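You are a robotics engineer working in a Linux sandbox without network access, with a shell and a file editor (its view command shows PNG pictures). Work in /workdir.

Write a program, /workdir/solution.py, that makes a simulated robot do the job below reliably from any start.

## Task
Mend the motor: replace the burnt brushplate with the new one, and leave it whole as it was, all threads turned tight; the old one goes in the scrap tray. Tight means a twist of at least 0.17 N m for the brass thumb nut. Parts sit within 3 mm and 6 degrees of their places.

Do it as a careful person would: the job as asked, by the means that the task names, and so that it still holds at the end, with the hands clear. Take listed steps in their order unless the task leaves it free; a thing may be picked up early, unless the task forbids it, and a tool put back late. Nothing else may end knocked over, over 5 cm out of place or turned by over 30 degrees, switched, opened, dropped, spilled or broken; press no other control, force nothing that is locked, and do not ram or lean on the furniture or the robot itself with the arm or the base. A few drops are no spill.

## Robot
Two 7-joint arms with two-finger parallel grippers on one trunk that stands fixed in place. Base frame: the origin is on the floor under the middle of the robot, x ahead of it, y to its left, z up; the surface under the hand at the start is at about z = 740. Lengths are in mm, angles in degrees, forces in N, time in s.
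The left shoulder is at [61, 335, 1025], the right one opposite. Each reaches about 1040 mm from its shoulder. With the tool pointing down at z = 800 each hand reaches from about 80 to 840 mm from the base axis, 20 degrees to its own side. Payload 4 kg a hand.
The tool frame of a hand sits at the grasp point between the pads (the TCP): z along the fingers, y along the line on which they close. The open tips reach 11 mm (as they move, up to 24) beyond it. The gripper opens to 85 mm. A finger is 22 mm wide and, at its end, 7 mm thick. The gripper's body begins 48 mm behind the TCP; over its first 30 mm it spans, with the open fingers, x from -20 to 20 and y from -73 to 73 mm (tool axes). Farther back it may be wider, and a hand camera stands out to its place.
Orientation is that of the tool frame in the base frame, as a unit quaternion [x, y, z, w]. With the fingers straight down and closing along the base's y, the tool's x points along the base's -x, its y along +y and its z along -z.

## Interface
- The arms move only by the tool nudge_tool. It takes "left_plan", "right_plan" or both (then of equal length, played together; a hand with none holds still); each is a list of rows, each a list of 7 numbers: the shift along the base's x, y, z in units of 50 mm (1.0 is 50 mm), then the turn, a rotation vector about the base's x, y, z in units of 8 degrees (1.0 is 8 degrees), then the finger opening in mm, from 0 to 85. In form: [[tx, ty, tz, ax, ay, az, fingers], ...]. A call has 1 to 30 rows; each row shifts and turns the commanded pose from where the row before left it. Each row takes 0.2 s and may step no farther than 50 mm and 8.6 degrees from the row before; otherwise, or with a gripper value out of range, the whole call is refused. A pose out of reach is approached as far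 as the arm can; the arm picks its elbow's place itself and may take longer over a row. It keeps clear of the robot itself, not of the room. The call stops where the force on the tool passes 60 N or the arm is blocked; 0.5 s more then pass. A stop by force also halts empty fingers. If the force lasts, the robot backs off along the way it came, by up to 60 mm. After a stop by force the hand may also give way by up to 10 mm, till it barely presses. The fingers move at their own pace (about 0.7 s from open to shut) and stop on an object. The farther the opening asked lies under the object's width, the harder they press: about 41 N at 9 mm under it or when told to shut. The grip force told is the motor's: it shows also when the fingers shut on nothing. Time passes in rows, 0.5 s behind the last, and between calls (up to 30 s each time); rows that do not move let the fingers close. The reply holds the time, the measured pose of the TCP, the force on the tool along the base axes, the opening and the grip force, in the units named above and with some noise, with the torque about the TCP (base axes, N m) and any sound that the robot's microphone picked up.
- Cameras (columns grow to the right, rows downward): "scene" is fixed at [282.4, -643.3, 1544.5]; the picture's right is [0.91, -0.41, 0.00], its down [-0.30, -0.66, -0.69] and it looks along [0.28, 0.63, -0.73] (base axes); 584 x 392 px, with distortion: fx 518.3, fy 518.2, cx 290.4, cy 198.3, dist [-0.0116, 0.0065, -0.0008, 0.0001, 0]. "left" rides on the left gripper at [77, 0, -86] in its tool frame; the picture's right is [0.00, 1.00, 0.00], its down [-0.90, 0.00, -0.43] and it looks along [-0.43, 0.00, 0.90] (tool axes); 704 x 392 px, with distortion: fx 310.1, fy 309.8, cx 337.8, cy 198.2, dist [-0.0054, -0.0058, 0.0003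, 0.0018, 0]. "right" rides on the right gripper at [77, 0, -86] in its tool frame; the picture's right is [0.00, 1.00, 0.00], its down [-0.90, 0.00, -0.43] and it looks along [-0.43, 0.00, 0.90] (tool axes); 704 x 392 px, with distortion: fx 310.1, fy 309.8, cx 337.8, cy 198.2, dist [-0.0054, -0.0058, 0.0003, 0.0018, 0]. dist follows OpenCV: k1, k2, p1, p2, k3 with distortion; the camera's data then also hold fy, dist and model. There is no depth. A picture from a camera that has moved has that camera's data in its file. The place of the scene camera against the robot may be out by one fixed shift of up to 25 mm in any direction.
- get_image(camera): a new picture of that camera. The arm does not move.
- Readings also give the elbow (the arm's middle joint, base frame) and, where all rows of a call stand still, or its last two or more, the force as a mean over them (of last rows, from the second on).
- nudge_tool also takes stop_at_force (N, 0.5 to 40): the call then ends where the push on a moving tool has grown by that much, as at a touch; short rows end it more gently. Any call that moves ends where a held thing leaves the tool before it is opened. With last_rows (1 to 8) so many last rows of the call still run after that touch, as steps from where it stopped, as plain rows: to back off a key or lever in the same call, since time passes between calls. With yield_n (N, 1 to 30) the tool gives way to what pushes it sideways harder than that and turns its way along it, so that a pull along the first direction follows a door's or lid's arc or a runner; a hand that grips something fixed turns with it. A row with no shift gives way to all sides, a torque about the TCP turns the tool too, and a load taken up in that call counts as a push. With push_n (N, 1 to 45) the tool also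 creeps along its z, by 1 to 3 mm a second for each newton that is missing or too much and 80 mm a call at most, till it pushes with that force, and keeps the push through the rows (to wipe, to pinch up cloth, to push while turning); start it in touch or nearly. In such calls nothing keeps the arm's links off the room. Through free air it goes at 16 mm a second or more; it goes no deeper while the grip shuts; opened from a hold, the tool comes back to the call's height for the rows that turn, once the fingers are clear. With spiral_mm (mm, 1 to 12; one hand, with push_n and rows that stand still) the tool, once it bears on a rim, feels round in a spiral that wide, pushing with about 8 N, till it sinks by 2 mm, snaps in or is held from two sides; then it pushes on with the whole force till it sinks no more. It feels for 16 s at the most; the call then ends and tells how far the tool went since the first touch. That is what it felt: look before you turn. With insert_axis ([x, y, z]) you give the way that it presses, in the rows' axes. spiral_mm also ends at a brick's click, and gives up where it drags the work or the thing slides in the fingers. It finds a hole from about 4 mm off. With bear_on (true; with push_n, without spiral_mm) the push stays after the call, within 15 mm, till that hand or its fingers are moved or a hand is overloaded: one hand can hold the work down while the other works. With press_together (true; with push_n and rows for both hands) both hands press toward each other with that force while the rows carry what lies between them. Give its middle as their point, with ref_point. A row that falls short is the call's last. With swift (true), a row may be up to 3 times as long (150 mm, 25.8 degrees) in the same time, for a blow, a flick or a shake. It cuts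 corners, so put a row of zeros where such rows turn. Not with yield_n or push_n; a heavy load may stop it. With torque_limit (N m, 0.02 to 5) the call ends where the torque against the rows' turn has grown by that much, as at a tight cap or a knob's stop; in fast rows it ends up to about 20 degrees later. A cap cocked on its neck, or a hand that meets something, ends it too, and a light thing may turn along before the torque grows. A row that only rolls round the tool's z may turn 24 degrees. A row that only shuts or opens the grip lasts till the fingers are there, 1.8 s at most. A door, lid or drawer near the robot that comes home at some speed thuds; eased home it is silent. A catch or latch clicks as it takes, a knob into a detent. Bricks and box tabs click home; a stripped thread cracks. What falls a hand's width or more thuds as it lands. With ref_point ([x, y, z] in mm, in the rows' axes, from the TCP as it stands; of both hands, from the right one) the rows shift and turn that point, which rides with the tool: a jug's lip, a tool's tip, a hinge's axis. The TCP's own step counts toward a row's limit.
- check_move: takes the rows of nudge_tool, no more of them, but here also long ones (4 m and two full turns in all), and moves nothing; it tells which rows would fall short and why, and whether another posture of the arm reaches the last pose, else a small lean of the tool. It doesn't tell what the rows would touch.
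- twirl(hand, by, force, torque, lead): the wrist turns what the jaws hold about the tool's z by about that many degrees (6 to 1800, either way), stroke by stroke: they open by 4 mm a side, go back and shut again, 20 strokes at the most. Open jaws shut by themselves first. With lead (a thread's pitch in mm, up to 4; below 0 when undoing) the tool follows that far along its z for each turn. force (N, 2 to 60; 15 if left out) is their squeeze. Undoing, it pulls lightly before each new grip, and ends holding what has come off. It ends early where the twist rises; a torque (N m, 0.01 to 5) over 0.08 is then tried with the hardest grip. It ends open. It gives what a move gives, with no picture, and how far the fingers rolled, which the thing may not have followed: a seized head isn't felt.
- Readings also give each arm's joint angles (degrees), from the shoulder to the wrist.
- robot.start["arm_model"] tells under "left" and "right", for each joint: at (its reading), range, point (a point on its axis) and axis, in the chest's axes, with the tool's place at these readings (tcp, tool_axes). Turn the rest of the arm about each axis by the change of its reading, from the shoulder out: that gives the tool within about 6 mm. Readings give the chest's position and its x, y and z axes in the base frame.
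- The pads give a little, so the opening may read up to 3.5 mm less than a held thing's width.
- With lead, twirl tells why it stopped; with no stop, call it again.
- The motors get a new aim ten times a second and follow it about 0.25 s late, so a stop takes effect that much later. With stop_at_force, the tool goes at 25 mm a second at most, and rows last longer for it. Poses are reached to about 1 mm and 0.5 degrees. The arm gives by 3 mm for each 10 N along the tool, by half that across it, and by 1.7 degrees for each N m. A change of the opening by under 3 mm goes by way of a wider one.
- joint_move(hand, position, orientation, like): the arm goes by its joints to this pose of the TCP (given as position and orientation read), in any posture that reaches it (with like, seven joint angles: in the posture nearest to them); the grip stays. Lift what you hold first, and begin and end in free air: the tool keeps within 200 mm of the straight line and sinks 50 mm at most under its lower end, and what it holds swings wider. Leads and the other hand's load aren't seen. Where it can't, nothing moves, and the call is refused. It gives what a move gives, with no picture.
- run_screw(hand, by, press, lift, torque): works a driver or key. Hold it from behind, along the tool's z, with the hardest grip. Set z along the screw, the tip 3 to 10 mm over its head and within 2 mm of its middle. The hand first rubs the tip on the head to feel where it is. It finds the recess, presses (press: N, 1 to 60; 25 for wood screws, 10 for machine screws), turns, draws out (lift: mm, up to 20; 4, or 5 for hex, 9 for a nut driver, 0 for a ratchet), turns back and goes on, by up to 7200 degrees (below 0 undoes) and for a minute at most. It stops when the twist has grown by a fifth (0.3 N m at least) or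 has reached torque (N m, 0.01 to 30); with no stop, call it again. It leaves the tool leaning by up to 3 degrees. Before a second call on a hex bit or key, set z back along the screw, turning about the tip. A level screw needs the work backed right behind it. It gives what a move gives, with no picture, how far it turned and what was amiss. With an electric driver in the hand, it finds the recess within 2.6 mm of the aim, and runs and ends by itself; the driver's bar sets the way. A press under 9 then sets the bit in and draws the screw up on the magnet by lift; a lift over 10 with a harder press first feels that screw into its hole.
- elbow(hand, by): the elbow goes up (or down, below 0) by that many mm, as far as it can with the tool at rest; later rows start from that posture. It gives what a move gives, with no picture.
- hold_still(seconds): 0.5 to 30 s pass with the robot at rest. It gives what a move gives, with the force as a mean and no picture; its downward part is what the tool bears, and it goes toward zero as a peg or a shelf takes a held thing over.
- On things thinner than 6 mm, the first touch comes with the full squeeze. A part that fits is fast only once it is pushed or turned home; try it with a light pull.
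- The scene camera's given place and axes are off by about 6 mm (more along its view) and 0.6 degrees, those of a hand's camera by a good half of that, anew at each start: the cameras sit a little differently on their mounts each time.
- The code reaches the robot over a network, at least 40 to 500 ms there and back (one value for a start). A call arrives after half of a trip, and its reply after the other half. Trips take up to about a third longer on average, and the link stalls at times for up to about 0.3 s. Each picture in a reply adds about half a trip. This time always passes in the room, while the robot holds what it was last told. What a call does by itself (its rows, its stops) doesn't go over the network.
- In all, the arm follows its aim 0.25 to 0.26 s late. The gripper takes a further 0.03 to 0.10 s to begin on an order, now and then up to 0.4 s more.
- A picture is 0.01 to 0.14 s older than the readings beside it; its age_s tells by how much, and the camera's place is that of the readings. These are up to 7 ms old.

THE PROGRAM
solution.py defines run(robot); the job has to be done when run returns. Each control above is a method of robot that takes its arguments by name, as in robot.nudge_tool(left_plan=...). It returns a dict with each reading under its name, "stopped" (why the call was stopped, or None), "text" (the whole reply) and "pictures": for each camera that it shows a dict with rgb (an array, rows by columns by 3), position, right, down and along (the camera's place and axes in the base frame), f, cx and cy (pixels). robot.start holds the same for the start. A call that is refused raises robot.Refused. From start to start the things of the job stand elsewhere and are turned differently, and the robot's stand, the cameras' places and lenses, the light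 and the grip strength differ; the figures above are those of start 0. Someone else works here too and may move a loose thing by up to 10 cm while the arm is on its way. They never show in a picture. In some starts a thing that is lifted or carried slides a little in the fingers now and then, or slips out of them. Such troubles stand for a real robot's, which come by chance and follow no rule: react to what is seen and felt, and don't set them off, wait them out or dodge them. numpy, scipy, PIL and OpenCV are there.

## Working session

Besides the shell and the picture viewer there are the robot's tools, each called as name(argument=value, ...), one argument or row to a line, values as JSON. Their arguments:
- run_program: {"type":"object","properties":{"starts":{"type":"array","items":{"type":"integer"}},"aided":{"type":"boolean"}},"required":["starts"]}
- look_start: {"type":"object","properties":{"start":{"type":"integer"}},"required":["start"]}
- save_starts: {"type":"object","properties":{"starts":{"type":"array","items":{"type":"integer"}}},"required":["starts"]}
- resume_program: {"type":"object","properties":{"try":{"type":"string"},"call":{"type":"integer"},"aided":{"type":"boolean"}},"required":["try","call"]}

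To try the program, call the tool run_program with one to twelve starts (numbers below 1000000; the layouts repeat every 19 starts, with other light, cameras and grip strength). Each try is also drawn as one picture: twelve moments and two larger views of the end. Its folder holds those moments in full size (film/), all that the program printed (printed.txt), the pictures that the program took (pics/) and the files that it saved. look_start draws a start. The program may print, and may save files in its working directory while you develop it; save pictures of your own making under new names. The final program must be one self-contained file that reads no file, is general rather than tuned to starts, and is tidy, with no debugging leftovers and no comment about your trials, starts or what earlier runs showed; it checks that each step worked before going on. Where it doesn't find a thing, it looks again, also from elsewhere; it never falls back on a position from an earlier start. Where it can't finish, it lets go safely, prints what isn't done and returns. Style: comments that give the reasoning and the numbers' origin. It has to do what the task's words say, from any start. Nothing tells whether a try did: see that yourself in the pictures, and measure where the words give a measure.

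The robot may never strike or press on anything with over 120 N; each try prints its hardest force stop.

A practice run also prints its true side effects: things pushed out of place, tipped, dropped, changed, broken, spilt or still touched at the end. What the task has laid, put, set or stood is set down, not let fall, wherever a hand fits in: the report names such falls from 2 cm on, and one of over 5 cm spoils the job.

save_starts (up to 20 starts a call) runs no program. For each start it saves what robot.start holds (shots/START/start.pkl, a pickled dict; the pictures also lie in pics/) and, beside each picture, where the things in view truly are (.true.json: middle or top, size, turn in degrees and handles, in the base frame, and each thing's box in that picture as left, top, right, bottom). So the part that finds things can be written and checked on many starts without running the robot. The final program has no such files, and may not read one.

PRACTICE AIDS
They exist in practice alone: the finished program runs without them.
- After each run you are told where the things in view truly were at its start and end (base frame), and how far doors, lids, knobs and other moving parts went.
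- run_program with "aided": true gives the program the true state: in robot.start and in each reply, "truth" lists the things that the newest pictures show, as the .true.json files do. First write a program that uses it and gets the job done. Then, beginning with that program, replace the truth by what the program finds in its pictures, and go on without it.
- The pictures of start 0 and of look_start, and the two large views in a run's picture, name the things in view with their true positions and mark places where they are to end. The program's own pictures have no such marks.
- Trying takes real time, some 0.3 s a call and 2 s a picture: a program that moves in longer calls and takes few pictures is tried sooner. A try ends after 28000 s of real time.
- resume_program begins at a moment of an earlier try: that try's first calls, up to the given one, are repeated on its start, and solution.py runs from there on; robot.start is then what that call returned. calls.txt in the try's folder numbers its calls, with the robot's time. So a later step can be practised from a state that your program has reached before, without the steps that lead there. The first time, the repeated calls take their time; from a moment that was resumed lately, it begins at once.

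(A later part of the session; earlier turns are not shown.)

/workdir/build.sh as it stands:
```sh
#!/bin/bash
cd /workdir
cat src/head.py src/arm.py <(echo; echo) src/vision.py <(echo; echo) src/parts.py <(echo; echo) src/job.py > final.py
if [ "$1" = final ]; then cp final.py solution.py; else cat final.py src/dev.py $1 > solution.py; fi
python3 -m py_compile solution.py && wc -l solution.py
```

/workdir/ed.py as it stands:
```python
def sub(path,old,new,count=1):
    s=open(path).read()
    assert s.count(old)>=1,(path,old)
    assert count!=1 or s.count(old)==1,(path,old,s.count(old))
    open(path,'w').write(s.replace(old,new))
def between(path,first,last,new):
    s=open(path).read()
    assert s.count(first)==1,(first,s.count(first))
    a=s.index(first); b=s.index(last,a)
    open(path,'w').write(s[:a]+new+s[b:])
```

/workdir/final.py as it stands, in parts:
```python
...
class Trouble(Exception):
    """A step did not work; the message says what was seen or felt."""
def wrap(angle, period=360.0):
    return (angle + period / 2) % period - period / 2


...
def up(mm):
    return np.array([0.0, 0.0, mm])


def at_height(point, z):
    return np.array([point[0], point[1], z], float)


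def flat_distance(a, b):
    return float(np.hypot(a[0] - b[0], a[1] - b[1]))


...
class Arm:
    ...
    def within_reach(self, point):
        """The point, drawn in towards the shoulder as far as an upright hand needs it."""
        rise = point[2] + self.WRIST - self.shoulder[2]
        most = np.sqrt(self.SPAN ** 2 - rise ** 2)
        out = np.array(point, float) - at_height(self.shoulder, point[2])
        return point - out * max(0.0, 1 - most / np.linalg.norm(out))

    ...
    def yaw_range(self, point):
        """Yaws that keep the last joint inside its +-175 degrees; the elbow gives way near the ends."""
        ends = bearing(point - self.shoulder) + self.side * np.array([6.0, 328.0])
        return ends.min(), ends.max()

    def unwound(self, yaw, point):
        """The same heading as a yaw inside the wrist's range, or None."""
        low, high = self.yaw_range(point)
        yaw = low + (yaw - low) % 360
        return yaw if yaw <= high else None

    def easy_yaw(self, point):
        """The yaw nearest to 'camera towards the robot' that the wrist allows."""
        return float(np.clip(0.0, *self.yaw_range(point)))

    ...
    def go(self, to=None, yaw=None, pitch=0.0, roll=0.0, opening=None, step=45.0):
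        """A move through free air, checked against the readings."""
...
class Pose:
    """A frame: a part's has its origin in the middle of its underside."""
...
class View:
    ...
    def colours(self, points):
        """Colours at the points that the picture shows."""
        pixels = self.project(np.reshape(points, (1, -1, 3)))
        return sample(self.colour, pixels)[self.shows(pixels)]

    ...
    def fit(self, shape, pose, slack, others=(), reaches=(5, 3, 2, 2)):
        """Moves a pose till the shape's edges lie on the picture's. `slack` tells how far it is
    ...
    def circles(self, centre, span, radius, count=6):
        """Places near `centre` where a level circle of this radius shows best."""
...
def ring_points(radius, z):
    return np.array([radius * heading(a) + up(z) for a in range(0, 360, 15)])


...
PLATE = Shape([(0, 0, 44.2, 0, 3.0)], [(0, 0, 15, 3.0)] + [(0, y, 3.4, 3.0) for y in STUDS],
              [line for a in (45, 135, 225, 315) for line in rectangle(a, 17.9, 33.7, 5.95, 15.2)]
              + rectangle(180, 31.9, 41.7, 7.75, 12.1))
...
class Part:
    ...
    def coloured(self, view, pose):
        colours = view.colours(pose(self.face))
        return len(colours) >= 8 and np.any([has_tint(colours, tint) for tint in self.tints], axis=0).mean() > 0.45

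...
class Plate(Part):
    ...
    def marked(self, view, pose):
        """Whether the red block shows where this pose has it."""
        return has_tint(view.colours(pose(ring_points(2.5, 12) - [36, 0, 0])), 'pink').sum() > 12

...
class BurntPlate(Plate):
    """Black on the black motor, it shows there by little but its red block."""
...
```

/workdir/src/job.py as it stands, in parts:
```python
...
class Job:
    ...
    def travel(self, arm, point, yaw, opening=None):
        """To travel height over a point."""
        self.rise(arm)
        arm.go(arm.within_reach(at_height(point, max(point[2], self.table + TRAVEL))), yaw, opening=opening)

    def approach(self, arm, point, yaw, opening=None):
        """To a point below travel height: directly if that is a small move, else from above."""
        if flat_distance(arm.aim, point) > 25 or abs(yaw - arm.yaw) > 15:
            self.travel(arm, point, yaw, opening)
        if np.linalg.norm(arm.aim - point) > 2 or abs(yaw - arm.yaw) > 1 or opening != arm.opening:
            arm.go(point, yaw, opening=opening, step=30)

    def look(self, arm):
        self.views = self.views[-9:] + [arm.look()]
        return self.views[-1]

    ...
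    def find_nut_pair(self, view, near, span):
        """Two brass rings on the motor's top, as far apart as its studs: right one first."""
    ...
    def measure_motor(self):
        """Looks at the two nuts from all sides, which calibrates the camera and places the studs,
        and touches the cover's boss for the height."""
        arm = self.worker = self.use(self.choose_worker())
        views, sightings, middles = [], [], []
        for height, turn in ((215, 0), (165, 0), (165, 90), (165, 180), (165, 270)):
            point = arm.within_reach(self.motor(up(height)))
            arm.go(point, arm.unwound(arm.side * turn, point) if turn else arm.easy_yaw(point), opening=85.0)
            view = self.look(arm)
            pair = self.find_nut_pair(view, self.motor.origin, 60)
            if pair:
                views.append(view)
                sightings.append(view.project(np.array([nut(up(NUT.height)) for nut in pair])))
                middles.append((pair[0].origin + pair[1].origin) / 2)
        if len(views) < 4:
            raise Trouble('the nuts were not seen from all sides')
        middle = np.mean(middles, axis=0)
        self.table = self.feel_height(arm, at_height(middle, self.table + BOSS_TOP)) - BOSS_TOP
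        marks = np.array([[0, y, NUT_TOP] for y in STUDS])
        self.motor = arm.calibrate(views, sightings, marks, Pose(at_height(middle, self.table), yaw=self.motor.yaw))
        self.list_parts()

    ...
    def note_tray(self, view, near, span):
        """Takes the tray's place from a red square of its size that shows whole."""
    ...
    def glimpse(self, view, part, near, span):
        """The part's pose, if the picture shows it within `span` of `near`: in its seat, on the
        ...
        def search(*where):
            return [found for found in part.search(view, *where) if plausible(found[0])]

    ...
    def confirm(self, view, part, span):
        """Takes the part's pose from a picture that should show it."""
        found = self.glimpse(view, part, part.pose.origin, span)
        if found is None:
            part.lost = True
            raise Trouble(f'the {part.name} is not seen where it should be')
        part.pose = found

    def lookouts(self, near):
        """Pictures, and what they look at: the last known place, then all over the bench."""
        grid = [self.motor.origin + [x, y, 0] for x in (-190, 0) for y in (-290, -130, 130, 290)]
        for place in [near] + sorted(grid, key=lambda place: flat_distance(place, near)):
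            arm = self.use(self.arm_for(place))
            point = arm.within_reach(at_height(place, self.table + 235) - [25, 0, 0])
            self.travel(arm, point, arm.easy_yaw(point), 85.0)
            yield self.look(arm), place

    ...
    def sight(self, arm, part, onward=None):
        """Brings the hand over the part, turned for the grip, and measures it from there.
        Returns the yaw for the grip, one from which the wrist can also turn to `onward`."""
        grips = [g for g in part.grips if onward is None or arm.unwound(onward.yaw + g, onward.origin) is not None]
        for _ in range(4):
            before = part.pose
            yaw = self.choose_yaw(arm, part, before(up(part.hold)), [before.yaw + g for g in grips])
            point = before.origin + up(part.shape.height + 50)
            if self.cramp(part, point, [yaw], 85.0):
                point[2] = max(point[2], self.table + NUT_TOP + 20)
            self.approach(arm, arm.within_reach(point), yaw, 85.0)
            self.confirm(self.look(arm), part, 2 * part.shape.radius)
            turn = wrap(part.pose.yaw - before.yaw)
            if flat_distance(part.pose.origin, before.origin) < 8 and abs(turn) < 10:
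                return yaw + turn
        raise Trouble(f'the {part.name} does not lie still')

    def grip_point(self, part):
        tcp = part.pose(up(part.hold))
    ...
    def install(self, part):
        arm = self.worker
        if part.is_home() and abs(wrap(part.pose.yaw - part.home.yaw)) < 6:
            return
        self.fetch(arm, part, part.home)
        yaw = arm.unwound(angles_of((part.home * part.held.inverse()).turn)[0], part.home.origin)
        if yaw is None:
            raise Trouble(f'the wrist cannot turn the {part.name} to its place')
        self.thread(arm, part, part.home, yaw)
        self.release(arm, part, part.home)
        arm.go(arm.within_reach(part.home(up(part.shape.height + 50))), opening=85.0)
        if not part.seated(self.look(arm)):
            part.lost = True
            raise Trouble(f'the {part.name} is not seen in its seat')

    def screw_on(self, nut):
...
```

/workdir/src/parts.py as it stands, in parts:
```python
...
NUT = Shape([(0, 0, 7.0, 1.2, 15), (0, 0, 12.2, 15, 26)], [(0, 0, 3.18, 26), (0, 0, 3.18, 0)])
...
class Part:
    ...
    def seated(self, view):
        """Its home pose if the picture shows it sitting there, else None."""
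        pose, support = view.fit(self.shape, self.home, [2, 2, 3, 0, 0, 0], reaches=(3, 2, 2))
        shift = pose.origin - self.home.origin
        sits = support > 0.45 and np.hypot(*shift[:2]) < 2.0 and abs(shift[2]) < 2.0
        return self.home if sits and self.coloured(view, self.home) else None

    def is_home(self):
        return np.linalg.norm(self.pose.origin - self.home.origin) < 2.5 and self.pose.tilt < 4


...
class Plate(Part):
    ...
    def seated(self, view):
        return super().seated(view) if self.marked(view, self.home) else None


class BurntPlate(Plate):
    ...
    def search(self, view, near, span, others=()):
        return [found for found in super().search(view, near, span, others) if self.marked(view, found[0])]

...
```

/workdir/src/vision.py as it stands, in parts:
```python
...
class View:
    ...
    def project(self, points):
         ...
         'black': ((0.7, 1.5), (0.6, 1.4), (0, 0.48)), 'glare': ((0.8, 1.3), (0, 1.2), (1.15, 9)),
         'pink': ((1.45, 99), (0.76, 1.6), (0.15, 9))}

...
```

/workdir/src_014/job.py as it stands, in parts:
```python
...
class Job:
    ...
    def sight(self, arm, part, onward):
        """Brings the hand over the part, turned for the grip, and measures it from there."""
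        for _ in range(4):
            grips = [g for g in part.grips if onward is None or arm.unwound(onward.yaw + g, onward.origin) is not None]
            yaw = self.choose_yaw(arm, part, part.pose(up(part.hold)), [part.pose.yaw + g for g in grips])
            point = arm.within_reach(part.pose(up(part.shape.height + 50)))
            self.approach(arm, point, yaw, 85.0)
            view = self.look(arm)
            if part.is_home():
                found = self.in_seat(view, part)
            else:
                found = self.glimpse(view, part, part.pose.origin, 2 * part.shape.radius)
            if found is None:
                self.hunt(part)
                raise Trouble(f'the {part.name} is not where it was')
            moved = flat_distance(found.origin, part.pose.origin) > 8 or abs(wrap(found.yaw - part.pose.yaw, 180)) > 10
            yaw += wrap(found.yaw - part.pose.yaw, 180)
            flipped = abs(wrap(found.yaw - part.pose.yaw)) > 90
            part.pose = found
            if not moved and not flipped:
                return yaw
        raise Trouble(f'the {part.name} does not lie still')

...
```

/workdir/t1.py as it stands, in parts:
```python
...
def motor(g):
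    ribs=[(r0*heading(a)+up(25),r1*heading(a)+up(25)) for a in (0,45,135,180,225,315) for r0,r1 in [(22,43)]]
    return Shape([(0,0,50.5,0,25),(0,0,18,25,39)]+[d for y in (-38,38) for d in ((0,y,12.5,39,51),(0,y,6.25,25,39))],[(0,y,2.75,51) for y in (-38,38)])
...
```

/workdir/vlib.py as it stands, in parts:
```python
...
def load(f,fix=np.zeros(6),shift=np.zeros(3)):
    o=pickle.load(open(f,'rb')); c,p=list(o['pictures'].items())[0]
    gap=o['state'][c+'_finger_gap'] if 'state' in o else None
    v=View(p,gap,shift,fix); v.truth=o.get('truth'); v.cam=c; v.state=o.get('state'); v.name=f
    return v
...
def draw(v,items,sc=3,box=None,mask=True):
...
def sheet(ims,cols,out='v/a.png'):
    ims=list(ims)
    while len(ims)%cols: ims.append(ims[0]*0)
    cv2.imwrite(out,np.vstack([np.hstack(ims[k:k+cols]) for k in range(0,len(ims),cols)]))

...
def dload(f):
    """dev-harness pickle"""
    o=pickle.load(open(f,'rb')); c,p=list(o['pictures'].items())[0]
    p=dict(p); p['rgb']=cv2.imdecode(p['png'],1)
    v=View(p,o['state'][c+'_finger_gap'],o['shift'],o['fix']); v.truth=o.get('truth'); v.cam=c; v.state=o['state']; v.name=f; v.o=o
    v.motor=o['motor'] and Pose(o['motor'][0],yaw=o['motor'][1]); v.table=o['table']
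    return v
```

```bash
cd /workdir && cat > t33.py <<'E'
from vlib import *
ims=[]
for f in sys.argv[1:]:
    v=dload(f); name,po,_=[p for p in v.o['parts'] if 'burnt' in p[0]][0]
    pose=Pose(po[0],Rotation.from_quat(po[1])); P=BurntPlate('b',pose)
    near=at_height(pose.origin,v.table)
    cs=v.circles(near+up(3),25,44.2); print(f,'circles',cs-pose.origin,[P.coloured(v,Pose(c-up(3))) for c in cs])
    print(' colours',np.percentile(v.colours(pose(P.face)),[10,50,90],axis=0).round(2).tolist(),'fit',v.fit(PLATE,pose,[3,3,2,0,0,5])[1],'marked',P.marked(v,pose),np.median(v.colours(pose(ring_points(2.5, 12) - [36, 0, 0])),0))
    print(' search',[(p.origin,round(p.yaw),round(s,2)) for p,s in Plate.search(P,v,near,25)])
    ims.append(draw(v,[(PLATE,pose)],sc=1))
sheet(ims,2)
E
python3 t33.py runs/023_start42/p1{69,71,73,86}_calibrate_on.pkl
```

```text
runs/023_start42/p169_calibrate_on.pkl circles [[  0.8   1.8   3. ]
 [ 14.8  -0.2   3. ]
 [-19.2   1.8   3. ]] [np.True_, np.True_, np.True_]
 colours [[0.29, 0.26, 0.25], [0.33, 0.31, 0.31], [0.51, 0.35, 0.34]] fit 0.8822188839604704 marked True [0.73 0.33 0.32]
 search [(array([507.5 , -98.12, 739.9 ]), -45, np.float64(0.86))]
runs/023_start42/p171_calibrate_on.pkl circles [[ 0.8 -3.2  3. ]] [np.True_]
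 colours [[0.2, 0.18, 0.18], [0.34, 0.33, 0.32], [0.42, 0.36, 0.36]] fit 0.9047990383057924 marked True [0.78 0.43 0.44]
 search [(array([ 507.75, -101.25,  739.9 ]), -44, np.float64(0.9))]
runs/023_start42/p173_calibrate_on.pkl circles [[-3.2  0.8  3. ]
 [17.8  1.8  3. ]] [np.True_, np.True_]
 colours [[0.3, 0.28, 0.28], [0.35, 0.31, 0.31], [0.45, 0.41, 0.38]] fit 0.8681143035001366 marked False [0.87 0.59 0.61]
 search [(array([ 504.86, -100.64,  739.9 ]), -45, np.float64(0.87))]
runs/023_start42/p186_calibrate_on.pkl circles [[-3.2 -0.2  3. ]
 [16.8  1.8  3. ]] [np.True_, np.True_]
 colours [[0.28, 0.27, 0.27], [0.34, 0.31, 0.31], [0.46, 0.43, 0.39]] fit 0.8605779529266924 marked False [0.84 0.58 0.59]
 search [(array([ 504.58, -100.88,  739.9 ]), -45, np.float64(0.87))]
```

View /workdir/v/a.png

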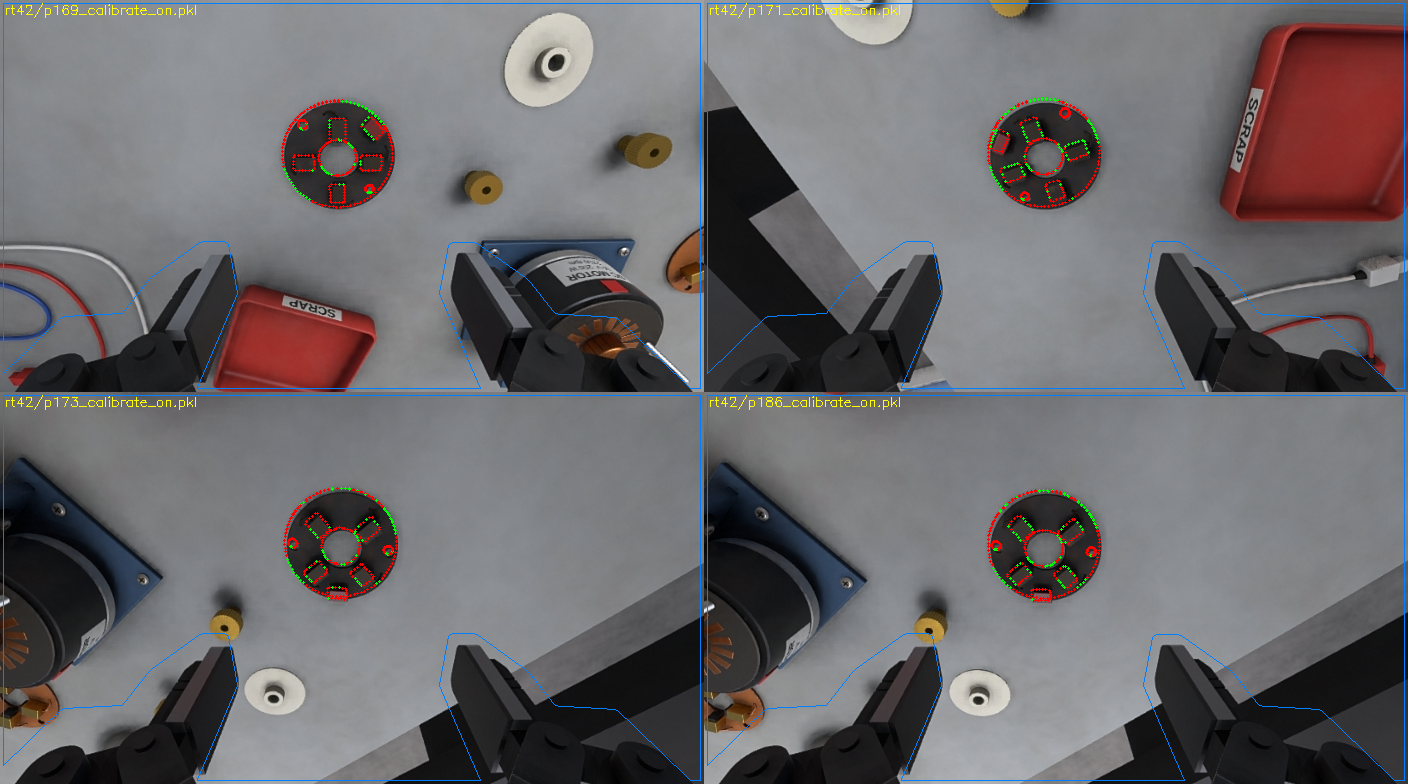

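```bash
cd /workdir && cat > t34.py <<'E'
# redness of the burnt plate's block, true way against the opposite way
from vlib import *
import glob
R=[]
for f in sorted(glob.glob('runs/023_*/p*_sight.pkl')+glob.glob('runs/023_*/p*_calibrate_on.pkl')+glob.glob('runs/023_*/p*_park.pkl')+glob.glob('runs/017_*/p*_sight.pkl')+glob.glob('runs/017_*/p*_calibrate_on.pkl')):
    o=pickle.load(open(f,'rb')); P={p[0]:p for p in o['parts']}
    b=P['burnt brushplate']; d=P['insulating disc']; c=list(o['pictures'])[0]
    if b[2] or flat_distance(o['state'][c+'_position'],b[1][0])>25 or d[1][0][2]>800 or P['new brushplate'][1][0][2]>800: continue
    v=dload(f); pose=Pose(b[1][0],Rotation.from_quat(b[1][1]))
    if pose.origin[2]<800: pose=v.fit(PLATE,pose,[3,3,2,0,0,5])[0]
    r=[]
    for way in (pose,pose*Pose([0,0,0],yaw=180)):
        col=v.colours(way(ring_points(2.5, 12) - [36, 0, 0]))
        r+= list(np.median(col[:,[0,2]]/col[:,1:2],0)) if len(col) else [0,0]
    R.append(r+[pose.origin[2]])
R=np.array(R)
for m in (R[:,4]>800,R[:,4]<800): print(m.sum(),'\n',np.percentile(R[m],[0,5,50,95,100],axis=0))
E
python3 t34.py; grep -n "confirm(" src/*.py
```

```text
51 
 [[  2.07   0.94   1.04   0.96 814.8 ]
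 [  2.09   0.94   1.05   0.96 814.8 ]
 [  2.5    0.98   1.09   0.98 814.9 ]
 [  2.69   1.     1.11   1.   815.1 ]
 [  2.7    1.01   1.11   1.   815.1 ]]
92 
 [[  1.1    0.93   1.02   0.97 738.2 ]
 [  1.4    0.95   1.04   0.97 739.37]
 [  1.88   0.99   1.07   0.99 740.6 ]
 [  2.3    1.03   1.1    1.01 748.11]
 [  2.41   1.04   1.11   1.02 749.2 ]]
src/job.py:247:    def confirm(self, view, part, span):
src/job.py:290:            self.confirm(view, part, 25)
src/job.py:342:            self.confirm(self.look(arm), part, 2 * part.shape.radius)
src/job.py:480:        self.confirm(self.look(arm), part, 30)
src/job.py:722:        self.confirm(view, self.old, 40)
```

```bash
cd /workdir && python3 - <<'E'
from ed import *
sub('src/vision.py', "'pink': ((1.45, 99)", "'pink': ((1.28, 99)")
sub('src/parts.py', "        return [found for found in super().search(view, near, span, others) if self.marked(view, found[0])]",
 "        return [(pose, support) for pose, support in super().search(view, near, span, others)\n                if support > 0.7 or self.marked(view, pose)]")
between('src/job.py', "    def confirm(self, view, part, span):", "    def lookouts(", '''    def confirm(self, arm, part, span):
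        """Takes the part's pose from a picture that should show it. Glare or the fingers may
        spoil one, so the hand turns for up to two more."""
        turn = 70 * np.sign(np.mean(arm.yaw_range(arm.aim)) - arm.yaw)
        for number in range(3):
            if number:
                self.travel(arm, arm.aim, arm.yaw + turn, 85.0)
            found = self.glimpse(self.look(arm), part, part.pose.origin, span)
            if found:
                part.pose = found
                return
        part.lost = True
        raise Trouble(f'the {part.name} is not seen where it should be')

''')
sub('src/job.py', '''            view = self.look(arm)
            self.confirm(view, part, 25)
            views.append(view)
''', '''            self.confirm(arm, part, 25)
            view = self.views[-1]
            views.append(view)
''')
sub('src/job.py', '''            self.approach(arm, arm.within_reach(point), yaw, 85.0)
            self.confirm(self.look(arm), part, 2 * part.shape.radius)
            turn = wrap(part.pose.yaw - before.yaw)
            if flat_distance(part.pose.origin, before.origin) < 8 and abs(turn) < 10:
                return yaw + turn
''', '''            self.approach(arm, arm.within_reach(point), yaw, 85.0)
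            self.confirm(arm, part, 2 * part.shape.radius)
            turn = wrap(part.pose.yaw - before.yaw)
            if flat_distance(part.pose.origin, before.origin) < 8 and abs(turn) < 10:
                if abs(arm.yaw - yaw) > 15:
                    self.approach(arm, arm.within_reach(point), yaw, 85.0)
                return yaw + turn
''')
sub('src/job.py', "        self.confirm(self.look(arm), part, 30)", "        self.confirm(arm, part, 30)")
sub('src/job.py', '''        view = self.look(arm)
        self.note_tray(view, self.tray.origin, 150)
        self.confirm(view, self.old, 40)
''', '''        self.confirm(arm, self.old, 40)
        self.note_tray(self.views[-1], self.tray.origin, 150)
''')
sub('src/job.py', '''        if not part.seated(self.look(arm)):
            part.lost = True
            raise Trouble(f'the {part.name} is not seen in its seat')
''', '''        self.confirm(arm, part, 30)
        if not part.is_home():
            raise Trouble(f'the {part.name} is not seen in its seat')
''')
sub('src/job.py', '''        if part.is_home() and abs(wrap(part.pose.yaw - part.home.yaw)) < 6:
            return
''', '''        if part.is_home():
            return
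''')
sub('src/parts.py', '''        return np.linalg.norm(self.pose.origin - self.home.origin) < 2.5 and self.pose.tilt < 4
''', '''        askew = self.yaw_slack and abs(wrap(self.pose.yaw - self.home.yaw)) > 6
        return np.linalg.norm(self.pose.origin - self.home.origin) < 2.5 and self.pose.tilt < 4 and not askew
''')
between('src/job.py', "        for height, turn in ((215, 0), (165, 0), (165, 90), (165, 180), (165, 270)):", "        middle = np.mean(middles", '''        for height, turn in [(215, 0)] + [(165, turn) for turn in (0, 90, 180, 270, 225, 135, 45)]:
            point = arm.within_reach(self.motor(up(height)))
            arm.go(point, arm.unwound(arm.side * turn, point) if turn else arm.easy_yaw(point), opening=85.0)
            view = self.look(arm)
            pair = self.find_nut_pair(view, self.motor.origin, 60)
            if pair:
                views.append(view)
                sightings.append(view.project(np.array([nut(up(NUT.height)) for nut in pair])))
                middles.append((pair[0].origin + pair[1].origin) / 2)
            if len(views) == 5:
                break
        else:
            raise Trouble('the nuts were not seen from all sides')
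''')
E
grep -n "is_home" src/*.py; for s in 34 37 39; do echo == $s; grep -n "TROUBLE\|< hunt" runs/023_start$s/log.txt | cut -c1-200; done
```

```text
src/dev.py:80:        if not nut.is_home(): continue
src/job.py:700:        if not self.old.is_home():
src/job.py:737:        if part.is_home():
src/job.py:747:        if not part.is_home():
src/parts.py:82:    def is_home(self):
== 34
69:[ 49  140.6]     TROUBLE the right nut has slipped out of the fingers
77:[ 53  143.8]   < hunt right nut: est [384.3  -9.9 766.1] 0.0 180.0 truth []
182:[126  311.7]     TROUBLE the insulating disc has slipped out of the fingers
190:[130  315.0]   < hunt insulating disc: est [291.1  52.1 740.1] 90.0 0.0 truth []
== 37
70:[ 50  137.5]    TROUBLE right arm stopped in row 4 (right hand): the held thing left the tool
79:[ 55  142.5]   < hunt right nut: est [ 474.8 -138.8  739.9] -63.2 0.0 truth []
== 39
418:[295  659.0]     TROUBLE the left nut is not seen where it should be
426:[299  663.7]   < hunt left nut: est [435.4  12.7 752.1] 62.8 90.0 truth []
```

```bash
cd /workdir && python3 - <<'E'
from ed import *
sub('src/job.py', '''        if not self.old.is_home():
            raise Trouble('the burnt brushplate is not seen in its seat')
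        self.new.home = self.old.home = self.old.pose
''', '''        way = 180 * round((self.old.pose.yaw - self.motor.yaw) / 180)
        self.new.home = self.old.home = self.motor * Pose(up(Plate.seat), yaw=way)
        if not self.old.is_home():
            raise Trouble('the burnt brushplate is not seen in its seat')
''')
E
./build.sh
```

```text
1663 solution.py
```

run_program(
  starts=[44,45,46,47,48,49,50,51,52,53,54,55],
)

```text
start 44: the program ran to its end; ended at 897 s after 361 calls; force stops 0; side effects: none; picture: runs/024_start44/film.png
truly, at the start (base frame, mm): new brushplate middle [527.0, 149.0, 747.0], turned -72.0 degrees; motor end cover middle [585.0, 0.0, 831.0], turned -90.0 degrees; brass thumb nut middle [585.0, 38.0, 850.0], turned -90.0 degrees; brass thumb nut middle [585.0, -38.0, 850.0], turned -90.0 degrees; scrap tray top [551.0, -255.0, 744.0], turned -94.0 degrees; scrap tray middle [551.0, -255.0, 752.0], turned -94.0 degrees; white loom lead middle [574.0, -476.0, 744.0]; white loom plug middle [719.0, -410.0, 748.0], turned -90.0 degrees; red loom lead middle [620.0, -511.0, 744.0]; blue loom lead middle [615.0, -554.0, 744.0]
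truly, at the end (base frame, mm): new brushplate middle [585.0, 0.0, 822.0], turned -91.0 degrees; motor end cover middle [586.0, 1.0, 831.0], turned -90.0 degrees; brass thumb nut middle [585.0, 38.0, 850.0], turned -84.0 degrees; brass thumb nut middle [585.0, -38.0, 850.0], turned -85.0 degrees; burnt brushplate middle [554.0, -258.0, 751.0], turned -45.0 degrees; scrap tray top [551.0, -255.0, 744.0], turned -94.0 degrees; white loom lead middle [574.0, -476.0, 744.0]; scrap tray middle [551.0, -255.0, 752.0], turned -94.0 degrees; red loom lead middle [620.0, -511.0, 744.0]; blue loom lead middle [615.0, -554.0, 744.0]
calls 361 pictures 35 time 897.4

start 45: the program ran to its end; ended at 809 s after 379 calls; force stops 0; side effects: none; picture: runs/024_start45/film.png
truly, at the start (base frame, mm): new brushplate middle [683.0, 158.0, 747.0], turned -41.0 degrees; motor end cover middle [585.0, -50.0, 831.0], turned -90.0 degrees; brass thumb nut middle [585.0, -12.0, 850.0], turned -90.0 degrees; brass thumb nut middle [585.0, -88.0, 850.0], turned -90.0 degrees; scrap tray top [517.0, -299.0, 744.0], turned -91.0 degrees; scrap tray middle [517.0, -299.0, 752.0], turned -91.0 degrees; white loom lead middle [574.0, -526.0, 744.0]; white loom plug middle [719.0, -460.0, 748.0], turned -90.0 degrees; red loom lead middle [620.0, -561.0, 744.0]
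truly, at the end (base frame, mm): new brushplate middle [586.0, -50.0, 822.0], turned -90.0 degrees; insulating disc middle [586.0, -50.0, 835.0], turned -92.0 degrees; motor end cover middle [586.0, -49.0, 831.0], turned -90.0 degrees; brass thumb nut middle [585.0, -12.0, 850.0], turned -88.0 degrees; brass thumb nut middle [585.0, -88.0, 850.0], turned -97.0 degrees; burnt brushplate middle [521.0, -301.0, 751.0], turned -60.0 degrees; scrap tray top [517.0, -299.0, 744.0], turned -91.0 degrees; scrap tray middle [517.0, -299.0, 752.0], turned -91.0 degrees; white loom lead middle [574.0, -526.0, 744.0]; red loom lead middle [620.0, -561.0, 744.0]
calls 379 pictures 40 time 808.7

start 46: the program ran to its end; ended at 840 s after 351 calls; force stops 0; side effects: none; picture: runs/024_start46/film.png
truly, at the start (base frame, mm): new brushplate middle [537.0, 55.0, 747.0], turned 58.0 degrees; motor end cover middle [685.0, -50.0, 831.0], turned -90.0 degrees; brass thumb nut middle [685.0, -12.0, 850.0], turned -90.0 degrees; brass thumb nut middle [685.0, -88.0, 850.0], turned -90.0 degrees; scrap tray top [664.0, -315.0, 744.0], turned -106.0 degrees; scrap tray middle [664.0, -315.0, 752.0], turned -106.0 degrees
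truly, at the end (base frame, mm): new brushplate middle [685.0, -50.0, 822.0], turned -91.0 degrees; motor end cover middle [685.0, -50.0, 831.0], turned -91.0 degrees; brass thumb nut middle [685.0, -12.0, 850.0], turned -91.0 degrees; brass thumb nut middle [685.0, -88.0, 850.0], turned -98.0 degrees; burnt brushplate middle [665.0, -318.0, 751.0], turned -60.0 degrees; scrap tray top [664.0, -315.0, 744.0], turned -106.0 degrees; scrap tray middle [664.0, -315.0, 752.0], turned -106.0 degrees
calls 351 pictures 35 time 840.0

start 47: the program ran to its end; ended at 1113 s after 414 calls; force stops 0; side effects: mend burnt was dropped, not set down; picture: runs/024_start47/film.png
truly, at the start (base frame, mm): new brushplate middle [692.0, 136.0, 747.0], turned 91.0 degrees; motor end cover middle [635.0, 0.0, 831.0], turned -90.0 degrees; brass thumb nut middle [635.0, 38.0, 850.0], turned -90.0 degrees; brass thumb nut middle [635.0, -38.0, 850.0], turned -90.0 degrees; scrap tray top [638.0, -198.0, 744.0], turned -104.0 degrees; scrap tray middle [638.0, -198.0, 752.0], turned -104.0 degrees; white loom lead middle [624.0, -476.0, 744.0]; white loom plug middle [769.0, -410.0, 748.0], turned -90.0 degrees; red loom lead middle [670.0, -511.0, 744.0]
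truly, at the end (base frame, mm): new brushplate middle [634.0, 0.0, 822.0], turned -90.0 degrees; insulating disc middle [635.0, 1.0, 835.0], turned -85.0 degrees; motor end cover middle [635.0, 1.0, 831.0], turned -90.0 degrees; brass thumb nut middle [635.0, 38.0, 850.0], turned -85.0 degrees; brass thumb nut middle [635.0, -38.0, 850.0], turned -93.0 degrees; burnt brushplate middle [640.0, -217.0, 751.0], turned -47.0 degrees; scrap tray top [638.0, -198.0, 744.0], turned -104.0 degrees; white loom lead middle [624.0, -476.0, 744.0]
put the burnt brushplate in the scrap tray: right arm stopped in row 6 (right hand): the held thing left the tool
fit the new brushplate: the new brushplate stops short of its seat
calls 414 pictures 43 time 1113.2

start 48: the program ran to its end; ended at 813 s after 347 calls; force stops 0; side effects: none; picture: runs/024_start48/film.png
truly, at the start (base frame, mm): new brushplate middle [616.0, 258.0, 747.0], turned 59.0 degrees; motor end cover middle [535.0, 100.0, 831.0], turned -90.0 degrees; brass thumb nut middle [535.0, 138.0, 850.0], turned -90.0 degrees; brass thumb nut middle [535.0, 62.0, 850.0], turned -90.0 degrees; scrap tray top [589.0, -69.0, 744.0], turned -86.0 degrees; scrap tray middle [589.0, -69.0, 752.0], turned -86.0 degrees; white loom lead middle [523.0, -376.0, 744.0]; white loom plug middle [669.0, -310.0, 748.0], turned -90.0 degrees
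truly, at the end (base frame, mm): motor end cover middle [535.0, 100.0, 831.0], turned -90.0 degrees; brass thumb nut middle [535.0, 138.0, 850.0], turned -168.0 degrees; burnt brushplate middle [591.0, -70.0, 751.0], turned -135.0 degrees; scrap tray top [589.0, -69.0, 744.0], turned -86.0 degrees; white loom lead middle [523.0, -376.0, 744.0]; red loom lead middle [570.0, -412.0, 744.0]; blue loom lead middle [564.0, -454.0, 744.0]; blue loom plug middle [604.0, -532.0, 748.0], turned 180.0 degrees; red loom plug middle [668.0, -467.0, 748.0], turned 180.0 degrees; white loom plug middle [669.0, -310.0, 748.0], turned -90.0 degrees
calls 347 pictures 34 time 813.1

start 49: the program ran to its end; ended at 926 s after 378 calls; force stops 0; side effects: mend burnt was dropped, not set down; picture: runs/024_start49/film.png
truly, at the start (base frame, mm): new brushplate middle [509.0, 250.0, 747.0], turned 97.0 degrees; motor end cover middle [535.0, 0.0, 831.0], turned -90.0 degrees; brass thumb nut middle [535.0, 38.0, 850.0], turned -90.0 degrees; brass thumb nut middle [535.0, -38.0, 850.0], turned -90.0 degrees; scrap tray top [617.0, -192.0, 744.0], turned -83.0 degrees; scrap tray middle [617.0, -192.0, 752.0], turned -83.0 degrees
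truly, at the end (base frame, mm): motor end cover middle [536.0, 0.0, 831.0], turned -90.0 degrees; brass thumb nut middle [535.0, 38.0, 850.0], turned -112.0 degrees; brass thumb nut middle [535.0, -38.0, 850.0], turned -90.0 degrees; burnt brushplate middle [617.0, -201.0, 751.0], turned -136.0 degrees; scrap tray top [617.0, -192.0, 744.0], turned -83.0 degrees; white loom lead middle [524.0, -476.0, 744.0]; red loom lead middle [570.0, -511.0, 744.0]; blue loom lead middle [565.0, -554.0, 744.0]; white loom plug middle [669.0, -410.0, 748.0], turned -90.0 degrees
take off the right nut: the right nut has slipped out of the fingers
put the burnt brushplate in the scrap tray: right arm stopped in row 4 (right hand): the held thing left the tool
calls 378 pictures 39 time 925.6

start 50: the program ran to its end; ended at 781 s after 358 calls; force stops 0; side effects: none; picture: runs/024_start50/film.png
truly, at the start (base frame, mm): new brushplate middle [541.0, 184.0, 747.0], turned -58.0 degrees; motor end cover middle [585.0, -50.0, 831.0], turned -90.0 degrees; brass thumb nut middle [585.0, -12.0, 850.0], turned -90.0 degrees; brass thumb nut middle [585.0, -88.0, 850.0], turned -90.0 degrees; scrap tray top [499.0, -209.0, 744.0], turned -98.0 degrees; scrap tray middle [499.0, -209.0, 752.0], turned -98.0 degrees
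truly, at the end (base frame, mm): new brushplate middle [585.0, -50.0, 822.0], turned -91.0 degrees; motor end cover middle [585.0, -50.0, 831.0], turned -91.0 degrees; brass thumb nut middle [585.0, -12.0, 850.0], turned -85.0 degrees; brass thumb nut middle [585.0, -88.0, 850.0], turned -100.0 degrees; burnt brushplate middle [501.0, -212.0, 751.0], turned -45.0 degrees; scrap tray top [499.0, -209.0, 744.0], turned -98.0 degrees; scrap tray middle [499.0, -209.0, 752.0], turned -98.0 degrees; white loom lead middle [574.0, -526.0, 744.0]; red loom lead middle [620.0, -561.0, 744.0]; blue loom lead middle [615.0, -604.0, 744.0]
calls 358 pictures 36 time 780.6

start 51: the program ran to its end; ended at 987 s after 439 calls; force stops 0; side effects: none; picture: runs/024_start51/film.png
truly, at the start (base frame, mm): new brushplate middle [425.0, 51.0, 747.0], turned -16.0 degrees; motor end cover middle [585.0, 0.0, 831.0], turned -90.0 degrees; brass thumb nut middle [585.0, 38.0, 850.0], turned -90.0 degrees; brass thumb nut middle [585.0, -38.0, 850.0], turned -90.0 degrees; scrap tray top [635.0, -210.0, 744.0], turned -67.0 degrees; motor leaflet middle [845.0, 126.0, 873.0], turned -77.0 degrees; scrap tray middle [635.0, -210.0, 752.0], turned -67.0 degrees
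truly, at the end (base frame, mm): new brushplate middle [585.0, 0.0, 822.0], turned -91.0 degrees; motor end cover middle [585.0, 1.0, 831.0], turned -91.0 degrees; brass thumb nut middle [585.0, 38.0, 850.0], turned -23.0 degrees; brass thumb nut middle [585.0, -38.0, 850.0], turned 60.0 degrees; burnt brushplate middle [638.0, -210.0, 751.0], turned -46.0 degrees; scrap tray top [635.0, -210.0, 744.0], turned -67.0 degrees; white loom lead middle [574.0, -476.0, 744.0]; red loom lead middle [620.0, -511.0, 744.0]; blue loom lead middle [615.0, -554.0, 744.0]
screw on the right nut: the right nut is not seen where it should be
screw on the left nut: the left nut has slipped out of the fingers
calls 439 pictures 43 time 986.8

start 52: the program ran to its end; ended at 774 s after 354 calls; force stops 0; side effects: none; picture: runs/024_start52/film.png
truly, at the start (base frame, mm): new brushplate middle [441.0, 114.0, 747.0], turned 163.0 degrees; motor end cover middle [535.0, -50.0, 831.0], turned -90.0 degrees; brass thumb nut middle [535.0, -12.0, 850.0], turned -90.0 degrees; brass thumb nut middle [535.0, -88.0, 850.0], turned -90.0 degrees; scrap tray top [608.0, -300.0, 744.0], turned -86.0 degrees; scrap tray middle [608.0, -300.0, 752.0], turned -86.0 degrees; motor leaflet middle [757.0, 49.0, 873.0], turned -89.0 degrees; white loom plug middle [669.0, -460.0, 748.0], turned -90.0 degrees; white loom lead middle [524.0, -526.0, 744.0]; red loom lead middle [570.0, -561.0, 744.0]
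truly, at the end (base frame, mm): new brushplate middle [534.0, -49.0, 822.0], turned -90.0 degrees; motor end cover middle [535.0, -50.0, 831.0], turned -90.0 degrees; brass thumb nut middle [535.0, -12.0, 850.0], turned -80.0 degrees; brass thumb nut middle [535.0, -88.0, 850.0], turned -95.0 degrees; burnt brushplate middle [609.0, -300.0, 751.0], turned -60.0 degrees; scrap tray top [608.0, -300.0, 744.0], turned -86.0 degrees; white loom lead middle [524.0, -526.0, 744.0]; red loom lead middle [570.0, -561.0, 744.0]; scrap tray middle [608.0, -300.0, 752.0], turned -86.0 degrees; blue loom lead middle [565.0, -604.0, 744.0]; white loom plug middle [669.0, -460.0, 748.0], turned -90.0 degrees
calls 354 pictures 35 time 774.3

start 53: the program ran to its end; ended at 785 s after 349 calls; force stops 0; side effects: none; picture: runs/024_start53/film.png
truly, at the start (base frame, mm): new brushplate middle [425.0, 198.0, 747.0], turned 116.0 degrees; motor end cover middle [535.0, 50.0, 831.0], turned -90.0 degrees; brass thumb nut middle [535.0, 88.0, 850.0], turned -90.0 degrees; brass thumb nut middle [535.0, 12.0, 850.0], turned -90.0 degrees; scrap tray top [683.0, -179.0, 744.0], turned -84.0 degrees; scrap tray middle [683.0, -179.0, 752.0], turned -84.0 degrees; motor leaflet middle [745.0, 138.0, 873.0], turned -94.0 degrees
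truly, at the end (base frame, mm): new brushplate middle [536.0, 51.0, 822.0], turned -90.0 degrees; motor end cover middle [534.0, 50.0, 831.0], turned -90.0 degrees; brass thumb nut middle [535.0, 88.0, 850.0], turned -80.0 degrees; brass thumb nut middle [535.0, 12.0, 850.0], turned -86.0 degrees; burnt brushplate middle [685.0, -181.0, 751.0], turned -45.0 degrees; scrap tray top [683.0, -179.0, 744.0], turned -84.0 degrees; white loom lead middle [523.0, -426.0, 744.0]; red loom lead middle [570.0, -462.0, 744.0]; blue loom lead middle [564.0, -504.0, 744.0]; blue loom plug middle [604.0, -582.0, 748.0], turned 180.0 degrees; white loom plug middle [669.0, -360.0, 748.0], turned -90.0 degrees; red loom plug middle [668.0, -517.0, 748.0], turned 180.0 degrees
calls 349 pictures 34 time 784.8

start 54: the program ran to its end; ended at 799 s after 341 calls; force stops 0; side effects: none; picture: runs/024_start54/film.png
truly, at the start (base frame, mm): new brushplate middle [541.0, 167.0, 747.0], turned -116.0 degrees; motor end cover middle [685.0, -50.0, 831.0], turned -90.0 degrees; brass thumb nut middle [685.0, -12.0, 850.0], turned -90.0 degrees; brass thumb nut middle [685.0, -88.0, 850.0], turned -90.0 degrees; scrap tray top [658.0, -314.0, 744.0], turned -108.0 degrees; scrap tray middle [658.0, -314.0, 752.0], turned -108.0 degrees; white loom lead middle [673.0, -526.0, 744.0]
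truly, at the end (base frame, mm): new brushplate middle [685.0, -50.0, 822.0], turned -91.0 degrees; motor end cover middle [685.0, -50.0, 831.0], turned -91.0 degrees; brass thumb nut middle [685.0, -12.0, 850.0], turned -93.0 degrees; brass thumb nut middle [685.0, -88.0, 850.0], turned -97.0 degrees; burnt brushplate middle [662.0, -315.0, 751.0], turned -60.0 degrees; scrap tray top [658.0, -314.0, 744.0], turned -108.0 degrees; scrap tray middle [658.0, -314.0, 752.0], turned -108.0 degrees
calls 341 pictures 34 time 798.9

start 55: the program ran to its end; ended at 982 s after 388 calls; force stops 0; side effects: none; picture: runs/024_start55/film.png
truly, at the start (base frame, mm): new brushplate middle [658.0, 203.0, 747.0], turned -120.0 degrees; motor end cover middle [585.0, 0.0, 831.0], turned -90.0 degrees; brass thumb nut middle [585.0, 38.0, 850.0], turned -90.0 degrees; brass thumb nut middle [585.0, -38.0, 850.0], turned -90.0 degrees; scrap tray top [551.0, -255.0, 744.0], turned -55.0 degrees; scrap tray middle [551.0, -255.0, 752.0], turned -55.0 degrees; white loom lead middle [574.0, -476.0, 744.0]; white loom plug middle [719.0, -410.0, 748.0], turned -90.0 degrees; red loom lead middle [620.0, -511.0, 744.0]; blue loom lead middle [615.0, -554.0, 744.0]
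truly, at the end (base frame, mm): motor end cover middle [585.0, 1.0, 831.0], turned -90.0 degrees; brass thumb nut middle [585.0, 38.0, 850.0], turned -112.0 degrees; brass thumb nut middle [585.0, -38.0, 850.0], turned -88.0 degrees; burnt brushplate middle [553.0, -257.0, 751.0], turned -135.0 degrees; scrap tray top [551.0, -255.0, 744.0], turned -55.0 degrees; white loom lead middle [574.0, -476.0, 744.0]; scrap tray middle [551.0, -255.0, 752.0], turned -55.0 degrees; red loom lead middle [620.0, -511.0, 744.0]; blue loom lead middle [615.0, -554.0, 744.0]
put the burnt brushplate in the scrap tray: left arm stopped in row 2 (left hand): the held thing left the tool
calls 388 pictures 42 time 981.9
```

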